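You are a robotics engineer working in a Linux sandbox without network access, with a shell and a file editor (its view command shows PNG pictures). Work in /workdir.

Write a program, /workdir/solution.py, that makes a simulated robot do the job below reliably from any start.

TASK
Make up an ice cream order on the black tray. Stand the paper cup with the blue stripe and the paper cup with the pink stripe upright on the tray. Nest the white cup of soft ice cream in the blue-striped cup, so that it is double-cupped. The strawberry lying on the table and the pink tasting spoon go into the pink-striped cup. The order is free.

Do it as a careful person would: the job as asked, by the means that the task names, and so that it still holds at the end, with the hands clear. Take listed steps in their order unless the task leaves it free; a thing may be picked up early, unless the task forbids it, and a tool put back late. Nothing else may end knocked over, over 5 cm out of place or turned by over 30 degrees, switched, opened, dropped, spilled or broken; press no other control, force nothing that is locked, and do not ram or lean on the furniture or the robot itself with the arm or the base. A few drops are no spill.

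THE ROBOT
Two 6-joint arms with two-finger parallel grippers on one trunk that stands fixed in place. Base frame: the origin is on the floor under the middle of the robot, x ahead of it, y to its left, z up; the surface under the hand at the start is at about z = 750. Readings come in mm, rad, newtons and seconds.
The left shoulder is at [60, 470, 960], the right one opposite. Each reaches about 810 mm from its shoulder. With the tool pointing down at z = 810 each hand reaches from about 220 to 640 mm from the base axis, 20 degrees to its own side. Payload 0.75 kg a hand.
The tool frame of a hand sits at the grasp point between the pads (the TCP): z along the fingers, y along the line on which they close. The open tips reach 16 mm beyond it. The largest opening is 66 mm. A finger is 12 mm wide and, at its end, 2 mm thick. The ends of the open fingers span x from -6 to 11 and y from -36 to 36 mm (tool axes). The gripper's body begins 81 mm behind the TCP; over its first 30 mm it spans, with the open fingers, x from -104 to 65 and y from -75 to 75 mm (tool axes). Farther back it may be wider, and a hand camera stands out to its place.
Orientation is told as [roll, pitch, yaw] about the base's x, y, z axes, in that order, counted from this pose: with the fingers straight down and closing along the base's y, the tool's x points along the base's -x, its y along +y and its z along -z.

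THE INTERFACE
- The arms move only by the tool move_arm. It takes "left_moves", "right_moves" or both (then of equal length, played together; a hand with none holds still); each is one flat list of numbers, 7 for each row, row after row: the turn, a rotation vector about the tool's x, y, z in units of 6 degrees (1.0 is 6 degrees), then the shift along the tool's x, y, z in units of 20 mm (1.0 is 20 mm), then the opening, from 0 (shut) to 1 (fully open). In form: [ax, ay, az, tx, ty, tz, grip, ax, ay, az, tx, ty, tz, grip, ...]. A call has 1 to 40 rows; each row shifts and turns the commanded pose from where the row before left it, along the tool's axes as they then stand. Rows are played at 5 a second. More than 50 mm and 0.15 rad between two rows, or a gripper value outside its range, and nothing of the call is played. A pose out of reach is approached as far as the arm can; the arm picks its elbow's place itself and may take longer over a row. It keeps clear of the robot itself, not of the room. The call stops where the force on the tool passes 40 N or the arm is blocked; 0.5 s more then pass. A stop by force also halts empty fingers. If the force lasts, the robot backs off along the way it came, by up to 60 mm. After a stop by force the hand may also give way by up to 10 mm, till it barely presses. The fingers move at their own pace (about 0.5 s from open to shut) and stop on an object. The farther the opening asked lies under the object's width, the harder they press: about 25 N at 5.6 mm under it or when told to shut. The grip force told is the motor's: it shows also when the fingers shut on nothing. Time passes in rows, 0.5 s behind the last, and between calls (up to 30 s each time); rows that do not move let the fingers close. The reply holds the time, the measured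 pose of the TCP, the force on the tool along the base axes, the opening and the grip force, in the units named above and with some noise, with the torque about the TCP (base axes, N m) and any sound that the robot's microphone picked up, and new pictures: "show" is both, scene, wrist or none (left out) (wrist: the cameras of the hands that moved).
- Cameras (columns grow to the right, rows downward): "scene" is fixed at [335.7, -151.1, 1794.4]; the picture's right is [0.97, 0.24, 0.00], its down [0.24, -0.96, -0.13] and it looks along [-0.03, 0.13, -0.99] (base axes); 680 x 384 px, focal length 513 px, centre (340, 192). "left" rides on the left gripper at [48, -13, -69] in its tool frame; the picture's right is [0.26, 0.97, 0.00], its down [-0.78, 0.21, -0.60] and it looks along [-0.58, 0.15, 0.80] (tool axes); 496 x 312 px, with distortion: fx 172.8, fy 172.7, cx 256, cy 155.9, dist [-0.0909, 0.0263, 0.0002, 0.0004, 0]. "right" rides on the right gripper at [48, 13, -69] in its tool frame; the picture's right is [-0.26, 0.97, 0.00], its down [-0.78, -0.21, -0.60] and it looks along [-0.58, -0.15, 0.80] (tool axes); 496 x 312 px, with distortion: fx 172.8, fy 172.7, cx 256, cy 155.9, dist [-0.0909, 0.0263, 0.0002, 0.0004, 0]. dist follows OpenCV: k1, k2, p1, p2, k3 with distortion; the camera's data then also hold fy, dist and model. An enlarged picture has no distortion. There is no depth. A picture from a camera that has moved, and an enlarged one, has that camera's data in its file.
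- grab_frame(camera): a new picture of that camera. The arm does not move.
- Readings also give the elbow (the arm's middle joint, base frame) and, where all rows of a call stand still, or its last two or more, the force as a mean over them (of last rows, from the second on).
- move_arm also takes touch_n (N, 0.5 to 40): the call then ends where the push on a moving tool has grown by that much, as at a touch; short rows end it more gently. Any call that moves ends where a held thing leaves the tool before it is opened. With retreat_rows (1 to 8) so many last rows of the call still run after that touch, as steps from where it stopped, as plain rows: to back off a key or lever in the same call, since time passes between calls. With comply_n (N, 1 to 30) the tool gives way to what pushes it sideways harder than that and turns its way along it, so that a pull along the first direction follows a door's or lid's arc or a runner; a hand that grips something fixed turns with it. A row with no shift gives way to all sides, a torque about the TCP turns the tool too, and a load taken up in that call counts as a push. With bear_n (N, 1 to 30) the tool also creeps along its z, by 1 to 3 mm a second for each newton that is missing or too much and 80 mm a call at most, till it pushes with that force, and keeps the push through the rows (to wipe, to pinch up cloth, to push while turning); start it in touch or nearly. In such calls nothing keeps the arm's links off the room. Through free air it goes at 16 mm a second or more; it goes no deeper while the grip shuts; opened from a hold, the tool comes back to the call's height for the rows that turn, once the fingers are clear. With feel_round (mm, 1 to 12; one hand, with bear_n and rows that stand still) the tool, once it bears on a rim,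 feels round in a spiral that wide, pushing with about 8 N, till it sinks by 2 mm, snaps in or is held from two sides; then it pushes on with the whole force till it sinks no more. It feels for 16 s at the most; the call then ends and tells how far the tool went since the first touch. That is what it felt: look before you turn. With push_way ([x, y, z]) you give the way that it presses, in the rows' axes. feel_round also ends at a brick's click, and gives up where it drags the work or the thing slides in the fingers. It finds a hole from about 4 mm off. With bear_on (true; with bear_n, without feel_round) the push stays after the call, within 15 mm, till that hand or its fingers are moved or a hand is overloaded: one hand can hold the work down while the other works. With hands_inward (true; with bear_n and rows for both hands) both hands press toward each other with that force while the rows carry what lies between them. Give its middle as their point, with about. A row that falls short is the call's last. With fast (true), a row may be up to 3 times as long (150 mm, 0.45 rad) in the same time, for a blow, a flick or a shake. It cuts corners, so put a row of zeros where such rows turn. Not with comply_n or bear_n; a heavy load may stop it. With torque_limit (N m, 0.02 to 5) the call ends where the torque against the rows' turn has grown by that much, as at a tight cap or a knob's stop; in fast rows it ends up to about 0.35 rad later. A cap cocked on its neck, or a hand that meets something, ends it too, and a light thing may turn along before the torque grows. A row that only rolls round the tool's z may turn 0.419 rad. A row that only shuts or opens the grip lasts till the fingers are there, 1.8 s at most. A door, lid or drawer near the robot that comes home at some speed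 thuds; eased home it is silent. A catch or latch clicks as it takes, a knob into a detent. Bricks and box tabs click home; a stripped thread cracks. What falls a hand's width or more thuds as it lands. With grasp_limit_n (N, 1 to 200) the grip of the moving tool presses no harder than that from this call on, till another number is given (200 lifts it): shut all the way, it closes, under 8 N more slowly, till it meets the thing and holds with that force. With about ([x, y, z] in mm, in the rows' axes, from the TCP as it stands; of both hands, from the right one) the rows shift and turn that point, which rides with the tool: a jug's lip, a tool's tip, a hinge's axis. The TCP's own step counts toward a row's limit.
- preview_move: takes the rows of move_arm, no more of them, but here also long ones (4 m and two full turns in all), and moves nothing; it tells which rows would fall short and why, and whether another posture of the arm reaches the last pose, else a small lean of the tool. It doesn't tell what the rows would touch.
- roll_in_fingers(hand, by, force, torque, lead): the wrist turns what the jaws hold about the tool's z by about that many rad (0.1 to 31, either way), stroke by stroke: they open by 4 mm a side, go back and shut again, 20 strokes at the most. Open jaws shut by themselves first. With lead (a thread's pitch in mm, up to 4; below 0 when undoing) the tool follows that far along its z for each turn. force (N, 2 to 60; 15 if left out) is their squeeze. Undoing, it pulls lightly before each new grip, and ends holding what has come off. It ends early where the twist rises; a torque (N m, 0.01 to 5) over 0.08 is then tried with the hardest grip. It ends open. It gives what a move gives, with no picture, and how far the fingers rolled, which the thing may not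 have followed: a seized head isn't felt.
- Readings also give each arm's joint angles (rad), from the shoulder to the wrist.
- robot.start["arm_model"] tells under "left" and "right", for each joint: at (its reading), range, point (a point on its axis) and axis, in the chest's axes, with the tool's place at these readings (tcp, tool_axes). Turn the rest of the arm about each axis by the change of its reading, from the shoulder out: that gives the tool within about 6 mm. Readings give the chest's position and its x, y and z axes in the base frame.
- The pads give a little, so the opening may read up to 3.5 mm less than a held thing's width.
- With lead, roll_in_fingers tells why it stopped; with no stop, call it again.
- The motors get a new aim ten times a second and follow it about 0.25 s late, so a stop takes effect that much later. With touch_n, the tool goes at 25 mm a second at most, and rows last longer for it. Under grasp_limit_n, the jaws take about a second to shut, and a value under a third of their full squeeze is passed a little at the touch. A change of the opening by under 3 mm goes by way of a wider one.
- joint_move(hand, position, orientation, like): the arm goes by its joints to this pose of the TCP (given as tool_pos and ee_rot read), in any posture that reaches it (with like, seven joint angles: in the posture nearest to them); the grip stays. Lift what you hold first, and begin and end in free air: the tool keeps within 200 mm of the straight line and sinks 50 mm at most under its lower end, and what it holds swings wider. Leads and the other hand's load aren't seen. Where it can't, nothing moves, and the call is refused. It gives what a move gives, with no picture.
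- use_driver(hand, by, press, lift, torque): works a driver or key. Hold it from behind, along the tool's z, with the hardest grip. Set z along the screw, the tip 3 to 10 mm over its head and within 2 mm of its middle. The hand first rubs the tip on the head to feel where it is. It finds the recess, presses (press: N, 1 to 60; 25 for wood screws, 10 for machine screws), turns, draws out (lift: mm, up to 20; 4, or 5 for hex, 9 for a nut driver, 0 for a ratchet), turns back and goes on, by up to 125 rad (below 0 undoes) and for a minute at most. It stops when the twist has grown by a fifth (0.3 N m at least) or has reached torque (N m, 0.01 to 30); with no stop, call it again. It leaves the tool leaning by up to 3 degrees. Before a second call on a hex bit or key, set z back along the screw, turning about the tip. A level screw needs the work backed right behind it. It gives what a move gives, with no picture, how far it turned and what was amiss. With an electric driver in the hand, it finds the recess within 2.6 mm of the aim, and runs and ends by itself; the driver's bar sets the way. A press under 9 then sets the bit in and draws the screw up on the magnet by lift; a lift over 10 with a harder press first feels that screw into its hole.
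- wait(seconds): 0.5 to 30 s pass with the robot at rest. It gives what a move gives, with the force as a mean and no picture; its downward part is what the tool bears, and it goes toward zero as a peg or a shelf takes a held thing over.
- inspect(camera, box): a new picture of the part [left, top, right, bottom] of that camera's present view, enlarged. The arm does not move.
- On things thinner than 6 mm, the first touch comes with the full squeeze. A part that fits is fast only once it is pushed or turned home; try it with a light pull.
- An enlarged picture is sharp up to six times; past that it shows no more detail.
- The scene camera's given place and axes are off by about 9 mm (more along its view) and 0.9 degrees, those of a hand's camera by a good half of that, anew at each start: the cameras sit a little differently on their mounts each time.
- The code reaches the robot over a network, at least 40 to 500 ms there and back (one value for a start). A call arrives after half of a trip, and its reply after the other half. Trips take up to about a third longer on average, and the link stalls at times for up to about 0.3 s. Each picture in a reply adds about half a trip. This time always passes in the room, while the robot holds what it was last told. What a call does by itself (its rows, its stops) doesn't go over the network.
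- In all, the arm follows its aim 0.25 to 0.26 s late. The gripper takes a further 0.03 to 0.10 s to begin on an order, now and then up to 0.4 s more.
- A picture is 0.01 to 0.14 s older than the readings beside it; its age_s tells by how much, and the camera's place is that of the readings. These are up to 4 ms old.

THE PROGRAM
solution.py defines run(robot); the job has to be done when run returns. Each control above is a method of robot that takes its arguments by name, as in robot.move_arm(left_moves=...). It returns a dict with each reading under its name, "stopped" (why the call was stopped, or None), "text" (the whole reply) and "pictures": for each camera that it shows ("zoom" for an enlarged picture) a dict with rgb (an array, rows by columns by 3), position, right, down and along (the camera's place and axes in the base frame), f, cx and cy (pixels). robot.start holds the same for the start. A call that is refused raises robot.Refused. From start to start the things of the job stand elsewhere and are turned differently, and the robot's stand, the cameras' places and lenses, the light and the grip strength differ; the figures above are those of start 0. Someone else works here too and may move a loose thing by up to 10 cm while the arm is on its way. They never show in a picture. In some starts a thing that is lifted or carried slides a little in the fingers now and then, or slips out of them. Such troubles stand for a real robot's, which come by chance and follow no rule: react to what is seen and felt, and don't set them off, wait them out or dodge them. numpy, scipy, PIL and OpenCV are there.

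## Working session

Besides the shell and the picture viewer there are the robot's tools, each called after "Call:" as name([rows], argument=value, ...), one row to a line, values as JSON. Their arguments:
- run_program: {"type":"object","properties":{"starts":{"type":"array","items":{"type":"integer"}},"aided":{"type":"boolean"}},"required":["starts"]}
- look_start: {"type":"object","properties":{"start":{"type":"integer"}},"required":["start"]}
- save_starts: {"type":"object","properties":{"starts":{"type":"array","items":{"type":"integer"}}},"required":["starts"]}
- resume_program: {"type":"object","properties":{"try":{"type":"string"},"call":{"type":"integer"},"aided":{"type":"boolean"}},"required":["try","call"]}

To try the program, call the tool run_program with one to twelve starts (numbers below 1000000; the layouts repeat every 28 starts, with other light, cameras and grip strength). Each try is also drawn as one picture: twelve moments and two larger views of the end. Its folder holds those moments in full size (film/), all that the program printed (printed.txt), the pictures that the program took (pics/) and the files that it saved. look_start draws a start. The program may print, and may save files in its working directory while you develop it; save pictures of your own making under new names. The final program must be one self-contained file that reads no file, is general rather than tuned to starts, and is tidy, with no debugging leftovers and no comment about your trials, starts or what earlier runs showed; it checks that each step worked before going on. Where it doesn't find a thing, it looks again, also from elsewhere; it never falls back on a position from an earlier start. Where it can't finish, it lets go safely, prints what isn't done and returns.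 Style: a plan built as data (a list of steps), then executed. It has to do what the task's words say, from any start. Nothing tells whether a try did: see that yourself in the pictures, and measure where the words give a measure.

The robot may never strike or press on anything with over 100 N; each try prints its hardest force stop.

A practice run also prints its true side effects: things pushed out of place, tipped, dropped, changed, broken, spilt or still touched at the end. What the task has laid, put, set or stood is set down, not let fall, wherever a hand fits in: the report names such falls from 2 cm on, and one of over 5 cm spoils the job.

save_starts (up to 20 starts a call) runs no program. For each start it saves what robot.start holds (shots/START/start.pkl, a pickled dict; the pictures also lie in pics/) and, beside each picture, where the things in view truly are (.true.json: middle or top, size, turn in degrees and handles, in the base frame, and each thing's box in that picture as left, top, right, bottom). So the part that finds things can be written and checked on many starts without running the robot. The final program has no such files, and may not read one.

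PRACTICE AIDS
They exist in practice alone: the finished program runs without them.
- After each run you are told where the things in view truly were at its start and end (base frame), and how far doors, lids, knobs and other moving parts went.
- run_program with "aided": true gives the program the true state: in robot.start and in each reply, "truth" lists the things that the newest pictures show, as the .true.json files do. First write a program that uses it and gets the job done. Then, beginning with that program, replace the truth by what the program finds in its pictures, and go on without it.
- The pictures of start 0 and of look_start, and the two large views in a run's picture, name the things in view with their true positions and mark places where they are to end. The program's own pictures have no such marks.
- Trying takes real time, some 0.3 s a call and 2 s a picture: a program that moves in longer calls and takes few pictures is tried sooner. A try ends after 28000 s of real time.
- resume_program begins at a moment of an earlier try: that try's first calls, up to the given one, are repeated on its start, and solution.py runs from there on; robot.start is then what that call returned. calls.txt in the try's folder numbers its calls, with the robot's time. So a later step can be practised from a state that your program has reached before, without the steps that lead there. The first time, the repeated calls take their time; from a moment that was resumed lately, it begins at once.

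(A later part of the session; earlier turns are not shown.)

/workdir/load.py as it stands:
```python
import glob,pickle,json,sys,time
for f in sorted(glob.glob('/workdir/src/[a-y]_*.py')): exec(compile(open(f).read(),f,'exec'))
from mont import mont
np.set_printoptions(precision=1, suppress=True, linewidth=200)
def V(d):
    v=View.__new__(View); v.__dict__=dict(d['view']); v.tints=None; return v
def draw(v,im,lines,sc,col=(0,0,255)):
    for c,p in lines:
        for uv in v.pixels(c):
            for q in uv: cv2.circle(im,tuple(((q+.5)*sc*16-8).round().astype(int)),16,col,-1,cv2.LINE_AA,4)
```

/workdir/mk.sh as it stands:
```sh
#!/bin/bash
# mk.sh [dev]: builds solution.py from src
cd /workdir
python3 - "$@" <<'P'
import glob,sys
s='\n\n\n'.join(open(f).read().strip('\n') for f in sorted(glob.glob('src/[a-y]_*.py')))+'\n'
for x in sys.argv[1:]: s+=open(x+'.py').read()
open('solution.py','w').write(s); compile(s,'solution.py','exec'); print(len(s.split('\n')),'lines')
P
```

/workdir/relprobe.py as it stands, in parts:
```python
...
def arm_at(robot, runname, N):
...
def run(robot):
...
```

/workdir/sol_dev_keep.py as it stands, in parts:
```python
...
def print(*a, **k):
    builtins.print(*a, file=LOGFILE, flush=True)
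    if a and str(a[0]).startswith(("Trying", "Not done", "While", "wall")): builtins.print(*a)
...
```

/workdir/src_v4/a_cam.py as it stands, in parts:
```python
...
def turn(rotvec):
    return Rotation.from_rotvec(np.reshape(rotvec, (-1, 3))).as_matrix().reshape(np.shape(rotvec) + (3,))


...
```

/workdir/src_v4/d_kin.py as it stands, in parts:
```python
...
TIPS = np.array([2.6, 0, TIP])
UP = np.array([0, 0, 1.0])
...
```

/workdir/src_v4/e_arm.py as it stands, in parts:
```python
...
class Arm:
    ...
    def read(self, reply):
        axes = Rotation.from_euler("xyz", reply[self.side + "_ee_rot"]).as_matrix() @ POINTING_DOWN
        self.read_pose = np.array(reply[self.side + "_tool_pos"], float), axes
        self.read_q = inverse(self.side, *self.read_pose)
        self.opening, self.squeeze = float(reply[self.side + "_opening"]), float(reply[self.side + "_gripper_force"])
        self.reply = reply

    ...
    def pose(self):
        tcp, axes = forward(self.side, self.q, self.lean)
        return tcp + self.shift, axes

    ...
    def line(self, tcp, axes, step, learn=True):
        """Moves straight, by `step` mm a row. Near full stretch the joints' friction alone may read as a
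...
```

Call:
run_program(starts=[225,241,244,245,246,247,248,249,250,251,252,254], aided=true)

```text
start 225: the program ran to its end; ended at 378 s after 161 calls; force stops 0; side effects: none; picture: runs/036_start225/film.png
truly, at the start (base frame, mm): blue striped paper cup middle [300.0, -61.0, 786.0], turned 7.0 degrees; serving tray middle [594.0, -58.0, 758.0], turned 93.0 degrees; small white ice cream cup middle [351.0, -241.0, 804.0], turned -35.0 degrees; pink striped paper cup middle [416.0, 267.0, 786.0], turned -104.0 degrees; strawberry middle [684.0, 205.0, 765.0], turned 6.0 degrees; tasting spoon middle [411.0, 159.0, 752.0], turned -40.0 degrees; marker pen middle [500.0, -270.0, 759.0], turned -85.0 degrees; data lead plug middle [578.0, -315.0, 753.0], turned -165.0 degrees
truly, at the end (base frame, mm): blue striped paper cup middle [632.0, -84.0, 790.0], turned -107.0 degrees; serving tray middle [594.0, -58.0, 758.0], turned 93.0 degrees; small white ice cream cup middle [632.0, -84.0, 834.0], turned 71.0 degrees; pink striped paper cup middle [528.0, -32.0, 790.0], turned -12.0 degrees; strawberry middle [524.0, -23.0, 776.0], turned -98.0 degrees; tasting spoon middle [527.0, -17.0, 805.0], turned -37.0 degrees; sundae bowl middle [290.0, -620.0, 773.0], turned -90.0 degrees; paper cup middle [505.0, 590.0, 786.0], turned -40.0 degrees; paper cup middle [510.0, 690.0, 786.0], turned -90.0 degrees; kitchen scale tare button middle [464.0, -695.0, 769.0], slid to -0.0 (shut 0.0, open 2.0); sundae bowl middle [290.0, -755.0, 773.0], turned -90.0 degrees; kitchen scale middle [550.0, -640.0, 759.0], turned -90.0 degrees; green striped paper cup middle [615.0, 590.0, 786.0], turned 160.0 degrees; marker pen middle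 [500.0, -270.0, 759.0], turned -85.0 degrees; data lead plug middle [606.0, -502.0, 753.0], turned -140.0 degrees; tasting spoon middle [621.0, 453.0, 752.0], turned -89.0 degrees
truly, parts that move: kitchen scale tare button slides from 0 (shut) to 2 (open) mm: -0 at the start, -0 to -0 on the way, -0 at the end; dial turns from 0 (shut) to 355 (open) degrees: 0 at the start, 0 to 0 on the way, 0 at the end
wall 680 calls 161

start 241: the program ran to its end; ended at 391 s after 167 calls; force stops 0; side effects: none; picture: runs/036_start241/film.png
truly, at the start (base frame, mm): blue striped paper cup middle [267.0, -94.0, 786.0], turned 31.0 degrees; serving tray middle [596.0, -36.0, 758.0], turned -99.0 degrees; small white ice cream cup middle [381.0, -78.0, 804.0], turned -139.0 degrees; pink striped paper cup middle [378.0, 265.0, 786.0], turned -86.0 degrees; strawberry middle [577.0, 183.0, 765.0], turned 175.0 degrees; tasting spoon middle [279.0, 30.0, 752.0], turned 29.0 degrees; marker pen middle [500.0, -270.0, 759.0], turned -85.0 degrees; tasting spoon middle [621.0, 453.0, 752.0], turned -89.0 degrees
truly, at the end (base frame, mm): blue striped paper cup middle [634.0, -67.0, 790.0], turned -47.0 degrees; serving tray middle [596.0, -36.0, 758.0], turned -99.0 degrees; small white ice cream cup middle [634.0, -67.0, 834.0], turned -84.0 degrees; pink striped paper cup middle [522.0, 1.0, 790.0], turned 116.0 degrees; strawberry middle [522.0, 3.0, 773.0], turned 76.0 degrees; tasting spoon middle [514.0, -12.0, 805.0], turned 14.0 degrees; sundae bowl middle [290.0, -620.0, 773.0], turned -90.0 degrees; paper cup middle [505.0, 590.0, 786.0], turned -40.0 degrees; kitchen scale tare button middle [464.0, -695.0, 769.0],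 slid to -0.0 (shut 0.0, open 2.0); sundae bowl middle [290.0, -755.0, 773.0], turned -90.0 degrees; paper cup middle [510.0, 690.0, 786.0], turned -90.0 degrees; kitchen scale middle [550.0, -640.0, 759.0], turned -90.0 degrees; marker pen middle [500.0, -270.0, 759.0], turned -85.0 degrees; green striped paper cup middle [615.0, 590.0, 786.0], turned 160.0 degrees; data lead plug middle [606.0, -502.0, 753.0], turned -140.0 degrees; tasting spoon middle [621.0, 453.0, 752.0], turned -89.0 degrees
truly, parts that move: kitchen scale tare button slides from 0 (shut) to 2 (open) mm: -0 at the start, -0 to -0 on the way, -0 at the end; dial turns from 0 (shut) to 355 (open) degrees: 0 at the start, 0 to 0 on the way, 0 at the end
wall 693 calls 167

start 244: the program ran to its end; ended at 468 s after 184 calls; force stops 0; side effects: none; picture: runs/036_start244/film.png
truly, at the start (base frame, mm): blue striped paper cup middle [240.0, -22.0, 786.0], turned 58.0 degrees; serving tray middle [588.0, -58.0, 758.0], turned -61.0 degrees; small white ice cream cup middle [290.0, -248.0, 804.0], turned -37.0 degrees; pink striped paper cup middle [378.0, 73.0, 786.0], turned -1.0 degrees; strawberry middle [579.0, 207.0, 765.0], turned -76.0 degrees; tasting spoon middle [259.0, 127.0, 752.0], turned -55.0 degrees; marker pen middle [500.0, -270.0, 759.0], turned -85.0 degrees; data lead plug middle [578.0, -315.0, 753.0], turned -165.0 degrees
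truly, at the end (base frame, mm): blue striped paper cup middle [509.0, -68.0, 790.0], turned -50.0 degrees; serving tray middle [588.0, -58.0, 758.0], turned -61.0 degrees; small white ice cream cup middle [510.0, -68.0, 833.0], turned 56.0 degrees; pink striped paper cup middle [638.0, -64.0, 790.0], turned -65.0 degrees; strawberry middle [636.0, -70.0, 779.0], turned 147.0 degrees; tasting spoon middle [614.0, -64.0, 810.0], turned 55.0 degrees; sundae bowl middle [290.0, -620.0, 773.0], turned -90.0 degrees; paper cup middle [505.0, 590.0, 786.0], turned -40.0 degrees; kitchen scale tare button middle [464.0, -695.0, 769.0], slid to -0.0 (shut 0.0, open 2.0); sundae bowl middle [290.0, -755.0, 773.0], turned -90.0 degrees; paper cup middle [510.0, 690.0, 786.0], turned -90.0 degrees; kitchen scale middle [550.0, -640.0, 759.0], turned -90.0 degrees; marker pen middle [500.0, -270.0, 759.0], turned -85.0 degrees; green striped paper cup middle [615.0, 590.0, 786.0], turned 160.0 degrees; data lead plug middle [606.0, -502.0, 753.0], turned -140.0 degrees; tasting spoon middle [621.0, 453.0, 752.0], turned -89.0 degrees
truly, parts that move: kitchen scale tare button slides from 0 (shut) to 2 (open) mm: -0 at the start, -0 to -0 on the way, -0 at the end; dial turns from 0 (shut) to 355 (open) degrees: 0 at the start, 0 to 0 on the way, 0 at the end
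wall 783 calls 184

start 245: the program ran to its end; ended at 426 s after 199 calls; force stops 0; side effects: none; picture: runs/036_start245/film.png
truly, at the start (base frame, mm): blue striped paper cup middle [267.0, -168.0, 786.0], turned -24.0 degrees; serving tray middle [473.0, 42.0, 758.0], turned -1.0 degrees; small white ice cream cup middle [304.0, -275.0, 804.0], turned 123.0 degrees; pink striped paper cup middle [328.0, 184.0, 786.0], turned -155.0 degrees; strawberry middle [582.0, 252.0, 765.0], turned 56.0 degrees; tasting spoon middle [349.0, -69.0, 752.0], turned 92.0 degrees; marker pen middle [500.0, -270.0, 759.0], turned -85.0 degrees; data lead plug middle [578.0, -315.0, 753.0], turned -165.0 degrees; tasting spoon middle [621.0, 453.0, 752.0], turned -89.0 degrees
truly, at the end (base frame, mm): blue striped paper cup middle [473.0, -35.0, 790.0], turned -162.0 degrees; serving tray middle [473.0, 42.0, 758.0], turned -1.0 degrees; small white ice cream cup middle [473.0, -35.0, 832.0], turned -144.0 degrees; pink striped paper cup middle [470.0, 110.0, 790.0], turned -25.0 degrees; strawberry middle [472.0, 109.0, 778.0], turned -157.0 degrees; tasting spoon middle [452.0, 122.0, 808.0], turned -94.0 degrees; sundae bowl middle [290.0, -620.0, 773.0], turned -90.0 degrees; paper cup middle [505.0, 590.0, 786.0], turned -40.0 degrees; sundae bowl middle [290.0, -755.0, 773.0], turned -90.0 degrees; kitchen scale tare button middle [464.0, -695.0, 769.0], slid to -0.0 (shut 0.0, open 2.0); paper cup middle [510.0, 690.0, 786.0], turned -90.0 degrees; kitchen scale middle [550.0, -640.0, 759.0], turned -90.0 degrees; marker pen middle [500.0, -270.0, 759.0], turned -85.0 degrees; green striped paper cup middle [615.0, 590.0,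 786.0], turned 160.0 degrees; data lead plug middle [606.0, -502.0, 753.0], turned -140.0 degrees; tasting spoon middle [621.0, 453.0, 752.0], turned -89.0 degrees
truly, parts that move: kitchen scale tare button slides from 0 (shut) to 2 (open) mm: -0 at the start, -0 to -0 on the way, -0 at the end; dial turns from 0 (shut) to 355 (open) degrees: 0 at the start, 0 to 0 on the way, 0 at the end
Trying again: the spoon isn't in the right hand.
wall 762 calls 199

start 246: the program ran to its end; ended at 371 s after 173 calls; force stops 0; side effects: none; picture: runs/036_start246/film.png
truly, at the start (base frame, mm): blue striped paper cup middle [418.0, 136.0, 786.0], turned -98.0 degrees; serving tray middle [613.0, 86.0, 758.0], turned -96.0 degrees; small white ice cream cup middle [419.0, -88.0, 804.0], turned 8.0 degrees; pink striped paper cup middle [402.0, 335.0, 786.0], turned 43.0 degrees; strawberry middle [685.0, 242.0, 765.0], turned 110.0 degrees; tasting spoon middle [271.0, 47.0, 752.0], turned 92.0 degrees; marker pen middle [500.0, -170.0, 759.0], turned -85.0 degrees; data lead plug middle [578.0, -215.0, 753.0], turned -165.0 degrees
truly, at the end (base frame, mm): blue striped paper cup middle [539.0, 71.0, 790.0], turned -135.0 degrees; serving tray middle [613.0, 86.0, 758.0], turned -96.0 degrees; small white ice cream cup middle [539.0, 71.0, 834.0], turned 10.0 degrees; pink striped paper cup middle [653.0, 109.0, 790.0], turned 156.0 degrees; strawberry middle [649.0, 105.0, 778.0], turned 121.0 degrees; tasting spoon middle [656.0, 97.0, 804.0], turned 62.0 degrees; sundae bowl middle [290.0, -520.0, 773.0], turned -90.0 degrees; sundae bowl middle [290.0, -655.0, 773.0], turned -90.0 degrees; kitchen scale tare button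 middle [464.0, -595.0, 769.0], slid to -0.0 (shut 0.0, open 2.0); paper cup middle [505.0, 690.0, 786.0], turned -40.0 degrees; kitchen scale middle [550.0, -540.0, 759.0], turned -90.0 degrees; dial middle [480.0, -720.0, 798.0], turned to 0.0 degrees (shut 0.0, open 355.0); kitchen timer middle [480.0, -720.0, 767.0], turned -90.0 degrees; measuring jug middle [320.0, -860.0, 822.0], turned -70.0 degrees; data lead plug middle [606.0, -402.0, 753.0], turned -140.0 degrees; tasting spoon middle [621.0, 553.0, 752.0], turned -89.0 degrees
truly, parts that move: kitchen scale tare button slides from 0 (shut) to 2 (open) mm: -0 at the start, -0 to -0 on the way, -0 at the end; dial turns from 0 (shut) to 355 (open) degrees: 0 at the start, 0 to 0 on the way, 0 at the end
wall 678 calls 173

start 247: the program ran to its end; ended at 377 s after 182 calls; force stops 0; side effects: none; picture: runs/036_start247/film.png
truly, at the start (base frame, mm): blue striped paper cup middle [326.0, 74.0, 786.0], turned -160.0 degrees; serving tray middle [650.0, 130.0, 758.0], turned 172.0 degrees; small white ice cream cup middle [352.0, -144.0, 804.0], turned 15.0 degrees; pink striped paper cup middle [478.0, 300.0, 786.0], turned 35.0 degrees; strawberry middle [617.0, 401.0, 765.0], turned 122.0 degrees; tasting spoon middle [261.0, 256.0, 752.0], turned 82.0 degrees; marker pen middle [550.0, -120.0, 759.0], turned -85.0 degrees; data lead plug middle [628.0, -165.0, 753.0], turned -165.0 degrees
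truly, at the end (base frame, mm): blue striped paper cup middle [657.0, 203.0, 790.0], turned -44.0 degrees; serving tray middle [651.0, 129.0, 758.0], turned 172.0 degrees; small white ice cream cup middle [657.0, 203.0, 834.0], turned 54.0 degrees; pink striped paper cup middle [624.0, 106.0, 790.0], turned 167.0 degrees; strawberry middle [629.0, 106.0, 773.0], turned -114.0 degrees; tasting spoon middle [599.0, 102.0, 811.0], turned -29.0 degrees; sundae bowl middle [340.0, -470.0, 773.0], turned -90.0 degrees; sundae bowl middle [340.0, -605.0, 773.0], turned -90.0 degrees; kitchen scale tare button middle [514.0, -545.0, 769.0], slid to -0.0 (shut 0.0, open 2.0); measuring jug middle [370.0, -810.0, 822.0], turned -70.0 degrees; kitchen scale middle [600.0, -490.0, 759.0], turned -90.0 degrees; paper cup middle [555.0, 740.0, 786.0], turned -40.0 degrees
truly, parts that move: kitchen scale tare button slides from 0 (shut) to 2 (open) mm: -0 at the start, -0 to -0 on the way, -0 at the end; dial turns from 0 (shut) to 355 (open) degrees: 0 at the start, 0 to 0 on the way, 0 at the end
wall 708 calls 182

start 248: the program ran to its end; ended at 544 s after 196 calls; force stops 0; side effects: none; picture: runs/036_start248/film.png
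truly, at the start (base frame, mm): blue striped paper cup middle [223.0, -211.0, 786.0], turned -67.0 degrees; serving tray middle [440.0, -80.0, 758.0], turned 0.0 degrees; small white ice cream cup middle [234.0, -329.0, 804.0], turned 9.0 degrees; pink striped paper cup middle [367.0, 259.0, 786.0], turned 38.0 degrees; strawberry middle [504.0, 203.0, 765.0], turned -131.0 degrees; tasting spoon middle [207.0, 0.0, 752.0], turned 108.0 degrees; marker pen middle [450.0, -320.0, 759.0], turned -85.0 degrees
truly, at the end (base frame, mm): blue striped paper cup middle [440.0, -160.0, 790.0], turned -110.0 degrees; serving tray middle [441.0, -81.0, 758.0], turned 0.0 degrees; small white ice cream cup middle [439.0, -160.0, 833.0], turned -39.0 degrees; pink striped paper cup middle [432.0, 1.0, 790.0], turned -158.0 degrees; strawberry middle [429.0, -3.0, 773.0], turned -3.0 degrees; tasting spoon middle [423.0, -6.0, 803.0], turned 74.0 degrees; paper cup middle [455.0, 540.0, 786.0], turned -40.0 degrees; sundae bowl middle [240.0, -670.0, 773.0], turned -90.0 degrees; marker pen middle [450.0, -320.0, 759.0], turned -85.0 degrees; green striped paper cup middle [565.0, 540.0, 786.0], turned 160.0 degrees; kitchen scale tare button middle [414.0, -745.0, 769.0], slid to -0.0 (shut 0.0, open 2.0); data lead plug middle [556.0, -552.0, 753.0], turned -140.0 degrees; data lead plug middle [528.0, -365.0, 753.0], turned -165.0 degrees; kitchen scale middle [500.0, -690.0, 759.0], turned -90.0 degrees; paper cup middle [570.0, 640.0, 786.0], turned 110.0 degrees; tasting spoon middle [571.0, 403.0, 752.0], turned -89.0 degrees
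truly, parts that move: kitchen scale tare button slides from 0 (shut) to 2 (open) mm: -0 at the start, -0 to -0 on the way, -0 at the end
wall 880 calls 196

start 249: the program ran to its end; ended at 345 s after 162 calls; force stops 0; side effects: none; picture: runs/036_start249/film.png
truly, at the start (base frame, mm): blue striped paper cup middle [283.0, -72.0, 786.0], turned -22.0 degrees; serving tray middle [557.0, -33.0, 758.0], turned -6.0 degrees; small white ice cream cup middle [338.0, -249.0, 804.0], turned 135.0 degrees; pink striped paper cup middle [471.0, 292.0, 786.0], turned 167.0 degrees; strawberry middle [588.0, 160.0, 765.0], turned 66.0 degrees; tasting spoon middle [342.0, 215.0, 752.0], turned -76.0 degrees; marker pen middle [500.0, -270.0, 759.0], turned -85.0 degrees; data lead plug middle [578.0, -315.0, 753.0], turned -165.0 degrees; tasting spoon middle [621.0, 453.0, 752.0], turned -89.0 degrees; tasting spoon middle [657.0, 445.0, 752.0], turned -85.0 degrees
truly, at the end (base frame, mm): blue striped paper cup middle [558.0, -112.0, 790.0], turned 118.0 degrees; serving tray middle [557.0, -33.0, 758.0], turned -6.0 degrees; small white ice cream cup middle [558.0, -112.0, 833.0], turned 45.0 degrees; pink striped paper cup middle [543.0, 43.0, 790.0], turned 29.0 degrees; strawberry middle [535.0, 45.0, 772.0], turned -67.0 degrees; tasting spoon middle [563.0, 44.0, 807.0], turned -119.0 degrees; sundae bowl middle [290.0, -620.0, 773.0], turned -90.0 degrees; paper cup middle [505.0, 590.0, 786.0], turned -40.0 degrees; sundae bowl middle [290.0, -755.0, 773.0], turned -90.0 degrees; kitchen scale tare button middle [464.0, -695.0, 769.0], slid to -0.0 (shut 0.0, open 2.0); kitchen scale middle [550.0, -640.0, 759.0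], turned -90.0 degrees; marker pen middle [500.0, -270.0, 759.0], turned -85.0 degrees; green striped paper cup middle [615.0, 590.0, 786.0], turned 160.0 degrees; data lead plug middle [606.0, -502.0, 753.0], turned -140.0 degrees; data lead plug middle [578.0, -315.0, 753.0], turned -165.0 degrees; tasting spoon middle [621.0, 453.0, 752.0], turned -89.0 degrees
truly, parts that move: kitchen scale tare button slides from 0 (shut) to 2 (open) mm: -0 at the start, -0 to -0 on the way, -0 at the end; dial turns from 0 (shut) to 355 (open) degrees: 0 at the start, 0 to 0 on the way, 0 at the end
wall 634 calls 162

start 250: the program ran to its end; ended at 659 s after 273 calls; force stops 0; side effects: served cup tipped; served cup was dropped, not set down; picture: runs/036_start250/film.png
truly, at the start (base frame, mm): blue striped paper cup middle [337.0, -53.0, 786.0], turned -100.0 degrees; serving tray middle [611.0, -50.0, 758.0], turned 0.0 degrees; small white ice cream cup middle [299.0, -246.0, 804.0], turned 62.0 degrees; pink striped paper cup middle [428.0, 241.0, 786.0], turned 75.0 degrees; strawberry middle [659.0, 173.0, 765.0], turned -32.0 degrees; tasting spoon middle [287.0, 114.0, 752.0], turned -102.0 degrees; marker pen middle [500.0, -270.0, 759.0], turned -85.0 degrees; data lead plug middle [578.0, -315.0, 753.0], turned -165.0 degrees
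truly, at the end (base frame, mm): blue striped paper cup middle [503.0, -103.0, 792.0], turned -163.0 degrees; serving tray middle [612.0, -50.0, 758.0], turned 1.0 degrees; small white ice cream cup middle [367.0, -382.0, 781.0], turned -142.0 degrees; pink striped paper cup middle [587.0, 26.0, 790.0], turned -10.0 degrees; strawberry middle [577.0, 23.0, 776.0], turned -7.0 degrees; tasting spoon middle [581.0, 14.0, 804.0], turned 16.0 degrees; sundae bowl middle [290.0, -620.0, 773.0], turned -90.0 degrees; paper cup middle [505.0, 590.0, 786.0], turned -40.0 degrees; sundae bowl middle [290.0, -755.0, 773.0], turned -90.0 degrees; kitchen scale tare button middle [464.0, -695.0, 769.0], slid to -0.0 (shut 0.0, open 2.0); paper cup middle [510.0, 690.0, 786.0], turned -90.0 degrees; kitchen scale middle [550.0, -640.0, 759.0], turned -90.0 degrees; green striped paper cup middle [615.0, 590.0, 786.0], turned 160.0 degrees; marker pen middle [500.0, -270.0, 759.0], turned -85.0 degrees; data lead plug middle [606.0, -502.0, 753.0], turned -140.0 degrees; tasting spoon middle [621.0, 453.0, 752.0], turned -89.0 degrees
truly, parts that move: kitchen scale tare button slides from 0 (shut) to 2 (open) mm: -0 at the start, -0 to -0 on the way, -0 at the end; dial turns from 0 (shut) to 355 (open) degrees: 0 at the start, 0 to 0 on the way, 0 at the end
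Trying again: the pink cup slipped from the left hand.
Trying again: the white cup didn't end up where it should.
Not done: the strawberry is not in its place (pink cup).
Not done: the blue cup is not in its place (tray).
Not done: the white cup is not in its place (blue cup).
wall 1075 calls 273

start 251: the program ran to its end; ended at 425 s after 168 calls; force stops 0; side effects: none; picture: runs/036_start251/film.png
truly, at the start (base frame, mm): blue striped paper cup middle [257.0, -31.0, 786.0], turned 42.0 degrees; serving tray middle [544.0, -24.0, 758.0], turned 79.0 degrees; small white ice cream cup middle [267.0, -207.0, 804.0], turned -58.0 degrees; pink striped paper cup middle [414.0, 248.0, 786.0], turned 146.0 degrees; strawberry middle [541.0, 115.0, 765.0], turned 17.0 degrees; tasting spoon middle [309.0, 185.0, 752.0], turned -71.0 degrees; marker pen middle [500.0, -270.0, 759.0], turned -85.0 degrees
truly, at the end (base frame, mm): blue striped paper cup middle [575.0, -52.0, 790.0], turned -75.0 degrees; serving tray middle [544.0, -24.0, 758.0], turned 79.0 degrees; small white ice cream cup middle [575.0, -52.0, 834.0], turned 95.0 degrees; pink striped paper cup middle [473.0, 19.0, 790.0], turned -38.0 degrees; strawberry middle [471.0, 21.0, 774.0], turned -78.0 degrees; tasting spoon middle [457.0, 6.0, 808.0], turned -22.0 degrees; sundae bowl middle [290.0, -620.0, 773.0], turned -90.0 degrees; paper cup middle [505.0, 590.0, 786.0], turned -40.0 degrees; sundae bowl middle [290.0, -755.0, 773.0], turned -90.0 degrees; kitchen scale tare button middle [464.0, -695.0, 769.0], slid to -0.0 (shut 0.0, open 2.0); paper cup middle [510.0, 690.0, 786.0], turned -90.0 degrees; kitchen scale middle [550.0, -640.0, 759.0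], turned -90.0 degrees; green striped paper cup middle [615.0, 590.0, 786.0], turned 160.0 degrees; marker pen middle [500.0, -270.0, 759.0], turned -85.0 degrees; data lead plug middle [606.0, -502.0, 753.0], turned -140.0 degrees; dial middle [480.0, -820.0, 798.0], turned to 0.0 degrees (shut 0.0, open 355.0)
truly, parts that move: dial turns from 0 (shut) to 355 (open) degrees: 0 at the start, 0 to 0 on the way, 0 at the end; kitchen scale tare button slides from 0 (shut) to 2 (open) mm: -0 at the start, -0 to -0 on the way, -0 at the end
wall 682 calls 168

start 252: the program ran to its end; ended at 393 s after 164 calls; force stops 0; side effects: none; picture: runs/036_start252/film.png
truly, at the start (base frame, mm): blue striped paper cup middle [314.0, -99.0, 786.0], turned -132.0 degrees; serving tray middle [547.0, -141.0, 758.0], turned 96.0 degrees; small white ice cream cup middle [282.0, -239.0, 804.0], turned 174.0 degrees; pink striped paper cup middle [261.0, 171.0, 786.0], turned -129.0 degrees; strawberry middle [480.0, 166.0, 765.0], turned -82.0 degrees; tasting spoon middle [321.0, 49.0, 752.0], turned 100.0 degrees; marker pen middle [450.0, -320.0, 759.0], turned -85.0 degrees; data lead plug middle [528.0, -365.0, 753.0], turned -165.0 degrees; tasting spoon middle [571.0, 403.0, 752.0], turned -89.0 degrees
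truly, at the end (base frame, mm): blue striped paper cup middle [466.0, -121.0, 790.0], turned -64.0 degrees; serving tray middle [547.0, -141.0, 758.0], turned 96.0 degrees; small white ice cream cup middle [466.0, -121.0, 834.0], turned 90.0 degrees; pink striped paper cup middle [584.0, -166.0, 790.0], turned 172.0 degrees; strawberry middle [587.0, -168.0, 779.0], turned 156.0 degrees; tasting spoon middle [572.0, -144.0, 811.0], turned -38.0 degrees; paper cup middle [455.0, 540.0, 786.0], turned -40.0 degrees; sundae bowl middle [240.0, -670.0, 773.0], turned -90.0 degrees; paper cup middle [460.0, 640.0, 786.0], turned -90.0 degrees; marker pen middle [450.0, -320.0, 759.0], turned -85.0 degrees; green striped paper cup middle [565.0, 540.0, 786.0], turned 160.0 degrees; kitchen scale tare button middle [414.0, -745.0, 769.0], slid to -0.0 (shut 0.0, open 2.0); data lead plug middle [556.0, -552.0, 753.0], turned -140.0 degrees; data lead plug middle [528.0, -365.0, 753.0], turned -165.0 degrees; paper cup middle [570.0, 640.0, 786.0], turned 110.0 degrees; kitchen scale middle [500.0, -690.0, 759.0], turned -90.0 degrees
truly, parts that move: kitchen scale tare button slides from 0 (shut) to 2 (open) mm: -0 at the start, -0 to -0 on the way, -0 at the end
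wall 661 calls 164

start 254: the program ran to its end; ended at 443 s after 207 calls; force stops 0; side effects: none; picture: runs/036_start254/film.png
truly, at the start (base frame, mm): blue striped paper cup middle [277.0, 23.0, 786.0], turned 98.0 degrees; serving tray middle [544.0, 45.0, 758.0], turned 93.0 degrees; small white ice cream cup middle [373.0, -123.0, 804.0], turned 119.0 degrees; pink striped paper cup middle [477.0, 257.0, 786.0], turned -18.0 degrees; strawberry middle [676.0, 197.0, 765.0], turned 136.0 degrees; tasting spoon middle [278.0, 189.0, 752.0], turned 80.0 degrees; marker pen middle [500.0, -170.0, 759.0], turned -85.0 degrees; data lead plug middle [578.0, -215.0, 753.0], turned -165.0 degrees
truly, at the end (base frame, mm): blue striped paper cup middle [478.0, 47.0, 790.0], turned -145.0 degrees; serving tray middle [544.0, 45.0, 758.0], turned 93.0 degrees; small white ice cream cup middle [478.0, 47.0, 834.0], turned 62.0 degrees; pink striped paper cup middle [578.0, 64.0, 790.0], turned -157.0 degrees; strawberry middle [575.0, 69.0, 775.0], turned -59.0 degrees; tasting spoon middle [594.0, 46.0, 810.0], turned 178.0 degrees; sundae bowl middle [290.0, -520.0, 773.0], turned -90.0 degrees; sundae bowl middle [290.0, -655.0, 773.0], turned -90.0 degrees; kitchen scale tare button middle [464.0, -595.0, 769.0], slid to -0.0 (shut 0.0, open 2.0); paper cup middle [505.0, 690.0, 786.0], turned -40.0 degrees; dial middle [480.0, -720.0, 798.0], turned to 0.0 degrees (shut 0.0, open 355.0); kitchen scale middle [550.0, -540.0, 759.0], turned -90.0 degrees; kitchen timer middle [480.0, -720.0, 767.0], turned -90.0 degrees; measuring jug middle [320.0, -860.0, 822.0], turned -70.0 degrees; tasting spoon middle [621.0, 553.0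, 752.0], turned -89.0 degrees; data lead plug middle [606.0, -402.0, 753.0], turned -140.0 degrees
truly, parts that move: kitchen scale tare button slides from 0 (shut) to 2 (open) mm: -0 at the start, -0 to -0 on the way, -0 at the end; dial turns from 0 (shut) to 355 (open) degrees: 0 at the start, 0 to 0 on the way, 0 at the end
Trying again: the spoon didn't end up where it should.
wall 784 calls 207
```

```bash
cd /workdir; cp -r src src_v5; grep -n "STEP\|Trying\|SURVEY\|missing\|!!" runs/036_start250/log.txt | cut -c1-200; echo; awk '/white cup -> blue/{f=1} f' runs/036_start250/log.txt | grep -v "scene, offset" | head -48 | cut -c1-220
```

```text
1:SURVEY (call 0)
14:   missing [] left ['spoon', 'strawberry', 'pink cup', 'blue cup', 'white cup'] others [array([504.8, 589.2]), array([614.4, 589. ])] shift [array([-4.7, -7.2,  0. ]), array([ 4.2, -3.5,  0.1])] le
15:STEP left spoon -> pink cup [-0.2 -1.   0. ] (call 13, t 36.9)
46:STEP left strawberry -> pink cup [ 0.  0. 26.] (call 48, t 123.4)
66:STEP left pink cup -> tray [-72. -26.   0.] (call 76, t 171.1)
77:   !! call 89 move_arm stopped in row 14 (left hand): the held thing left the tool; the commanded pose is now the measured one
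79:Trying again: the pink cup slipped from the left hand.
82:SURVEY (call 95)
96:   missing [] left ['pink cup', 'blue cup', 'white cup'] others [array([505.1, 589. ]), array([615. , 588.6])] shift [array([-3.5, -4. ,  2.1]), array([ 4.3, -1. ,  0. ])] lean [array([-0. , -0.1])
97:STEP left pink cup -> tray [-72. -26.   0.] (call 107, t 238.1)
114:STEP right blue cup -> tray [ 72. -26.   0.] (call 131, t 289.2)
132:STEP right white cup -> blue cup [ 0.  0. 26.] (call 163, t 344.6)
155:Trying again: the white cup didn't end up where it should.
156:SURVEY (call 201)
157:   !! call 202 heard: thud
233:   missing ['blue cup', 'white cup', 'strawberry'] left ['strawberry', 'blue cup', 'white cup'] others [array([506. , 589.4]), array([616.1, 589.4]), array([ 491.1, -103.6])] shift [array([-3.3, -

STEP right white cup -> blue cup [ 0.  0. 26.] (call 163, t 344.6)
    c165 fingers 66: opening 66.0 squeeze 0.1 tcp [ 572.  -146.1  889.5] tilt 29 stretch 520
  [52 c167] right look at tcp [ 314.1 -190.5  903. ] corr [-0.2  0.2 -1.6]
      white cup: found [0.48] [ 299.5 -248.   750. ] in table  moved 0.9 err [ 0.5 -2. ]
  [53 c169] right look at tcp [ 298.  -188.7  810.2] corr [-0.6 -0.8 -1. ]
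      in place white cup: True (array([0.2, 1.1, 2.1]), 0.85) [ 0.7 -0.9]
    c173 settle(1.5) [-0.3  4.1  2.3] -> [-1.4 -1.6 -1. ]
    c175 fingers 57: opening 61.9 squeeze 10.4 tcp [ 298.  -236.7  809.6] tilt 56 stretch 466
  [54 c177] holds white cup: True s0.48 d[-1.2 -0.1  2.9] r[-0.  1.] refit [ 0.1 -0.3 -3.1] turn 1 op 61.9 sq 10.5 tcp [ 299.1 -234.5  845.8] model-true [ 0.4 -0.8  2.2] tilt 1 vs 1
  [56 c180] right look at tcp [463.8   4.3 894.2] NOT LEVELLED | held white cup model-true [ 0.4 -0.9  1.6] tilt 1 op 61.9 sq 10.5
      blue cup: found [0.67] [ 586.4 -119.8  754. ] in tray  moved 4.5 err [ 3.4 -2.8]
    c183 settle(3) [-2.8 -2.2 -9.3] -> [-0.5 -1.6 -2.4]
  [57 c184] holds white cup: True s0.49 d[ 0.4 -0.3 -1.2] r[1. 1.] refit [0. 0. 0.] turn 0 op 61.9 sq 11.3 tcp [ 574.6 -119.6  899.7] model-true [-0.1 -0.4  1.3] tilt 0 vs 0
  [58 c185] right look at tcp [ 574.5 -118.9  900.9] corr [-0.1  0.7  1.2] | held white cup model-true [-0.2 -0.7  1.5] tilt 1 op 61.9 sq 11.1
      in place blue cup: True (array([-3.7,  2.4,  1. ]), 0.56) [-0.3 -0.4]
    c192 fingers 66: opening 66.0 squeeze 0.1 tcp [ 571.7 -116.2  842.9] tilt 56 stretch 517
  [59 c196] right look at tcp [433.6 -92.3 933.2] corr [-1.2  0.3 -1.2]
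      white cup: NOT FOUND [] true [447.0, -95.0, 915.0] tilt 11 z [853.0, 977.0]
  [60 c198] right look at tcp [425.6 -88.9 938.2] corr [-0.9  0.  -1.1]
      white cup: NOT FOUND [] true [439.0, -92.0, 920.0] tilt 11 z [858.0, 982.0]
  [61 c200] right look at tcp [380.1 -76.2 961.4] corr [-0.4 -0.1 -0.5]
      white cup: NOT FOUND [] true [393.0, -79.0, 943.0] tilt 11 z [881.0, 1005.0]
Trying again: the white cup didn't end up where it should.
SURVEY (call 201)
   !! call 202 heard: thud
      tray: found 0.74 [612.2 -51.6 754. ] in None  err [ 0.2 -1.6] yaw err 0
      white cup: NOT FOUND [] true [367.0, -382.0, 781.0] tilt 82 z [726.0, 837.0]
      spoon: NOT FOUND [] true [581.0, 14.0, 804.0] tilt 113 z [754.0, 855.0]
      strawberry: NOT FOUND [] true [577.0, 23.0, 776.0] tilt 105 z [753.0, 798.0]
  [63 c205] left look at tcp [269.7 300.1 960.6] corr [-0.   0.6 -1.1]
  [64 c207] left look at tcp [404.2 139.4 901.8] corr [ 0.  -0.3 -0.7]
      cup: found [0.75] [590.4  21.8 754. ] in tray pink moved 4.1 err [ 3.4 -4.2]
      spoon: found ([], 154) [590.4  21.8 754. ] in pink cup  true [581.0, 14.0, 804.0] tilt 113 z [754.0, 855.0]
      strawberry: NOT FOUND ([], 65) true [577.0, 23.0, 776.0] tilt 105 z [753.0, 798.0]
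  [66 c211] right look at tcp [ 270.1 -300.3  961.9] corr [-1.  -1.2 -1.1]
  [67 c213] right look at tcp [ 311.7 -224.2  899.9] corr [0.5 0.5 0. ]
      cup: NOT FOUND [0.39, 0.26, 0.21] true [503.0, -103.0, 792.0] tilt 24 z [743.0, 842.0]
  [68 c215] right look at tcp [ 286.5 -241.6  920. ] corr [ 0.8 -0.8 -0.2]
      cup: NOT FOUND [0.4, 0.24, 0.15] true [503.0, -103.0, 792.0] tilt 24 z [743.0, 842.0]
  [69 c217] right look at tcp [ 285.6 -239.6  919.5] corr [-0.1 -0.4  0.1]
      cup: NOT FOUND [0.39, 0.24, 0.22] true [503.0, -103.0, 792.0] tilt 24 z [743.0, 842.0]
      strawberry: NOT FOUND ([], 63) true [577.0, 23.0, 776.0] tilt 105 z [753.0, 798.0]
  [71 c221] left look at tcp [469.4 261.4 971. ] corr [-0.8  0.4 -0.6]
      white cup: NOT FOUND [] true [367.0, -382.0, 781.0] tilt 82 z [726.0, 837.0]
      strawberry: NOT FOUND ([], 0) true [577.0, 23.0, 776.0] tilt 105 z [753.0, 798.0]
  [72 c223] left look at tcp [517.1 433.6 962.4] corr [-0.4  0.9 -2.2]
      cup: found [0.73] [615.3 588.1 750. ] in table None moved 1.1 err [ 0.3 -1.9]
      cup: NOT FOUND [] true [505.0, 590.0, 786.0] tilt 0 z [750.0, 821.0]
```

```bash
cd /workdir; cat lg2.py; python3 lg2.py 036_start250 184 197; cat show.py; cat relprobe.py; cat variant.txt; ls runs/036_start250 runs/036_start250/film; sed -n 183,198p runs/036_start250/calls.txt | cut -c1-150
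```

```text
import pickle,sys,glob,numpy as np
L=pickle.load(open(sorted(glob.glob(f'runs/*{sys.argv[1]}/log.pkl'))[-1],'rb'))
for k in range(int(sys.argv[2]),int(sys.argv[3])+1):
    n,a,r=L[k-1]
    side='left' if 'left_moves' in a or a.get('hand')=='left' else 'right'
    if side+'_tool_pos' not in r: continue
    rows=np.reshape(a.get(side+'_moves',[]),(-1,7))
    print(k,n[:5],len(rows),'ord',rows[-1:,6].round(3)*66,a.get('grasp_limit_n',''),'t',r.get('clock'),r[side+'_tool_pos'],'op',r[side+'_opening'],'sq',r[side+'_gripper_force'],(r.get('stopped') or '')[:18])
185 move_ 1 ord [57.024]  t 385.4 [571.0, -107.9, 904.8] op 61.9 sq 11.1 
186 move_ 1 ord [57.024]  t 386.8 [567.6, -104.9, 903.1] op 61.9 sq 11.1 
187 move_ 7 ord [57.024]  t 388.8 [565.8, -104.6, 844.5] op 61.9 sq 10.2 
188 move_ 1 ord [57.024]  t 389.6 [568.1, -104.5, 843.4] op 61.9 sq 11.5 
189 move_ 1 ord [57.024]  t 390.4 [568.9, -104.8, 845.1] op 61.9 sq 10.9 
190 move_ 1 ord [57.024]  t 391.1 [568.0, -105.1, 845.7] op 61.9 sq 10.8 
191 move_ 1 ord [57.024]  t 391.9 [568.1, -105.1, 846.1] op 61.9 sq 10.6 
192 move_ 5 ord [66.]  t 393.8 [568.1, -104.7, 846.2] op 66.0 sq 0.1 
193 move_ 3 ord [66.]  t 394.9 [557.5, -101.8, 849.5] op 66.0 sq 0.1 
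194 move_ 4 ord [66.]  t 396.3 [520.4, -95.0, 852.3] op 66.0 sq 0.2 
195 move_ 9 ord [66.]  t 398.9 [431.0, -82.4, 937.6] op 66.0 sq 0.0 
196 move_ 1 ord [66.]  t 399.9 [430.0, -82.7, 936.6] op 66.0 sq 0.3 
197 move_ 4 ord [66.]  t 402.8 [422.8, -79.4, 942.7] op 66.0 sq 0.2 
from load import *
run=sys.argv[1]; D=pickle.load(open(glob.glob(f'runs/{run}*/views.pkl')[0],'rb'))
sc=float(sys.argv[2]); cols=int(sys.argv[3])
ims=[cv2.cvtColor(np.where(D[int(k)]['view']['usable'][...,None]>0,D[int(k)]['view']['rgb'],D[int(k)]['view']['rgb']//2+np.uint8([0,0,60])),cv2.COLOR_RGB2BGR) for k in sys.argv[4:]]
mont(ims,cols,'t.png',sc,[D[int(k)]['name'] for k in sys.argv[4:]])

import pickle
np.set_printoptions(precision=1, suppress=True, linewidth=200)
def arm_at(robot, runname, N):
    L = pickle.load(open(f'/workdir/runs/{runname}/log.pkl', 'rb'))[:N]
    side = 'left' if 'left_moves' in L[-1][1] else 'right'
    robot.start.setdefault('pictures', {}).update(robot.grab_frame(camera=side)['pictures'])
    arm = Arm(robot, side)
    for n, a, r in L:
        if n == 'joint_move' and a['hand'] == side:
            tcp, axes = np.array(a['position']), Rotation.from_euler('xyz', a['orientation']).as_matrix() @ POINTING_DOWN
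        for row in np.reshape(a.get(side + '_moves', []), (-1, 7)):
            tcp, axes = tcp + axes @ row[3:6] * 20, axes @ turn(np.radians(row[:3] * 6)); arm.width = row[6] * 66
    arm.command = tcp, axes
    V = [v for v in pickle.load(open(f'/workdir/runs/{runname}/views.pkl', 'rb')) if v['name'].endswith(side) and int(v['name'].split()[1][1:]) <= N][-1]
    r = L[int(V['name'].split()[1][1:]) - 1][2]
    rq = inverse(side, np.array(r[side + '_tool_pos']), Rotation.from_euler('xyz', r[side + '_ee_rot']).as_matrix() @ POINTING_DOWN)
    arm.offsets = inverse(side, *V['pose']) - rq
    arm.push = inverse(side, *arm.command) - arm.read_q
    return arm
def run(robot):
    runname, N, way = eval(open('/workdir/variant.txt').read())
    arm = arm_at(robot, runname, N); out = []
    def snap(tag):
        r = robot.grab_frame(camera=arm.side)
        out.append(f"{tag} {(arm.pose[0] - tcp) @ np.column_stack([back, np.cross(UP, back), UP])} " + ' '.join(f"{t['name'][:1]}{t['centre']}t{t['tilt']}" for t in r.get('truth', []) if 'blue s' in t['name'] or 'white' in t['name']))
    tcp, axes = arm.pose; back = -axes[:, 2] * [1, 1, 0]; back /= np.linalg.norm(back)
    snap(f'start {tcp}')
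    for d, e, step in way:
        arm.line(tcp + e * UP + d * back, axes, step); snap((d, e))
    print('\n'.join(out))
'025_start208',166,[(0,2.5,5),(11,8.5,5),(48,7,10)]
runs/036_start250:
calls.txt
film
film.png
log.pkl
log.txt
pics
printed.txt
solution.py
views.pkl

runs/036_start250/film:
00_0s.png
01_27s.png
02_85s.png
03_111s.png
04_141s.png
05_189s.png
06_230s.png
07_309s.png
08_370s.png
09_443s.png
10_619s.png
11_659s.png
183 384.0 s move_arm
184 384.1 s grab_frame
185 385.4 s move_arm
186 386.8 s move_arm
187 388.8 s move_arm
188 389.6 s move_arm
189 390.4 s move_arm
190 391.1 s move_arm
191 391.9 s move_arm
192 393.8 s move_arm
193 394.9 s move_arm
194 396.3 s move_arm
195 398.9 s move_arm
196 399.9 s move_arm
197 402.8 s move_arm
198 403.7 s move_arm
```

```bash
cd /workdir; python3 show.py 036_start250 1.5 2 54 57 58 59
```

```text
(no output)
```

View /workdir/t.png

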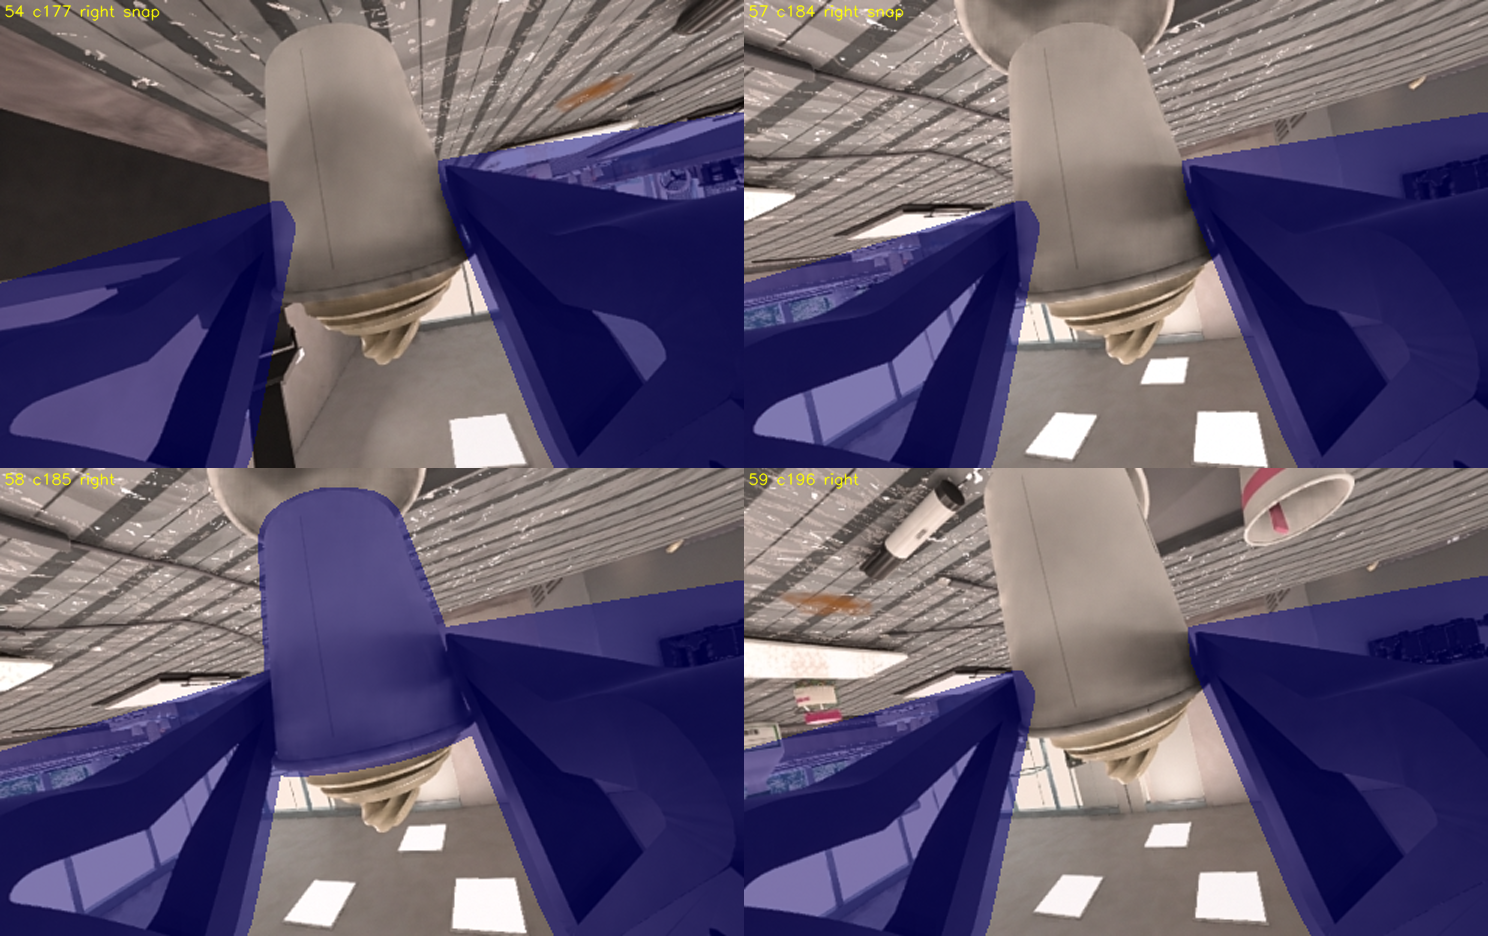

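```bash
cd /workdir; python3 - <<'P'
s=open('relprobe.py').read()
s=s[:s.index('def run(robot)')]
open('armat.py','w').write(s)
open('winprobe.py','w').write('''def run(robot):
    runname, N, configs = eval(open('/workdir/variant.txt').read())
    arm = arm_at(robot, runname, N); out = []
    tcp0, axes0 = arm.pose; back = -axes0[:, 2] * [1, 1, 0]; back /= np.linalg.norm(back); side = np.cross(UP, back)
    frame = np.column_stack([back, side, UP]); tips0 = tcp0 + axes0 @ TIPS; tilt0 = np.degrees(np.arccos(-axes0[2, 2])); base = {}
    def snap():
        r = robot.grab_frame(camera=arm.side); t = {t['name'][:1]: t for t in r.get('truth', []) if 'blue s' in t['name'] or 'white' in t['name']}
        tcp, axes = arm.pose; p = (tcp + axes @ TIPS - tips0) @ frame
        base.setdefault('s', np.array(t['s']['centre'])); c = (t['s']['centre'] - base['s']) @ frame
        return f"[{p[0]:.1f} {p[1]:.1f} z{p[2]:.1f} | cup {c[0]:.0f} {c[1]:.0f} z{t['s']['centre'][2]:.0f} t{t['s']['tilt']} b{t['b']['centre'][2]:.0f}]"
    def go(tilt, d, z):
        axes = turn(side * np.radians(tilt - tilt0)) @ axes0
        arm.line(tips0 + d * back + z * UP - axes @ TIPS, axes, 4, learn=False)
    out.append(f'tilt0 {tilt0:.0f} ' + snap())
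    for tilt, d, zs in configs:
        row = []
        for z in zs: go(tilt, d, z); row.append(f'{z}:' + snap())
        out.append(f'tilt {tilt} ({np.degrees(np.arccos(-arm.pose[1][2, 2])):.0f}) back {d}\\n   ' + '\\n   '.join(row))
    print('\\n'.join(out))
''')
P
echo "'036_start250',192,[(56,0,[-3,-5,-7,-2,0,2,4,-3]),(56,4,[-3,-5,-7,-2,0,2,4,6,8,-3]),(64,2,[-3,-5,-7,-2,0,2,4,6,8,-3]),(64,5,[-3,0,3,6,8,10,-3]),(71,2,[-3,-5,-7,0,3,6,8,10,-3])]" > variant.txt; ./mk.sh armat winprobe
```

```text
1786 lines
```

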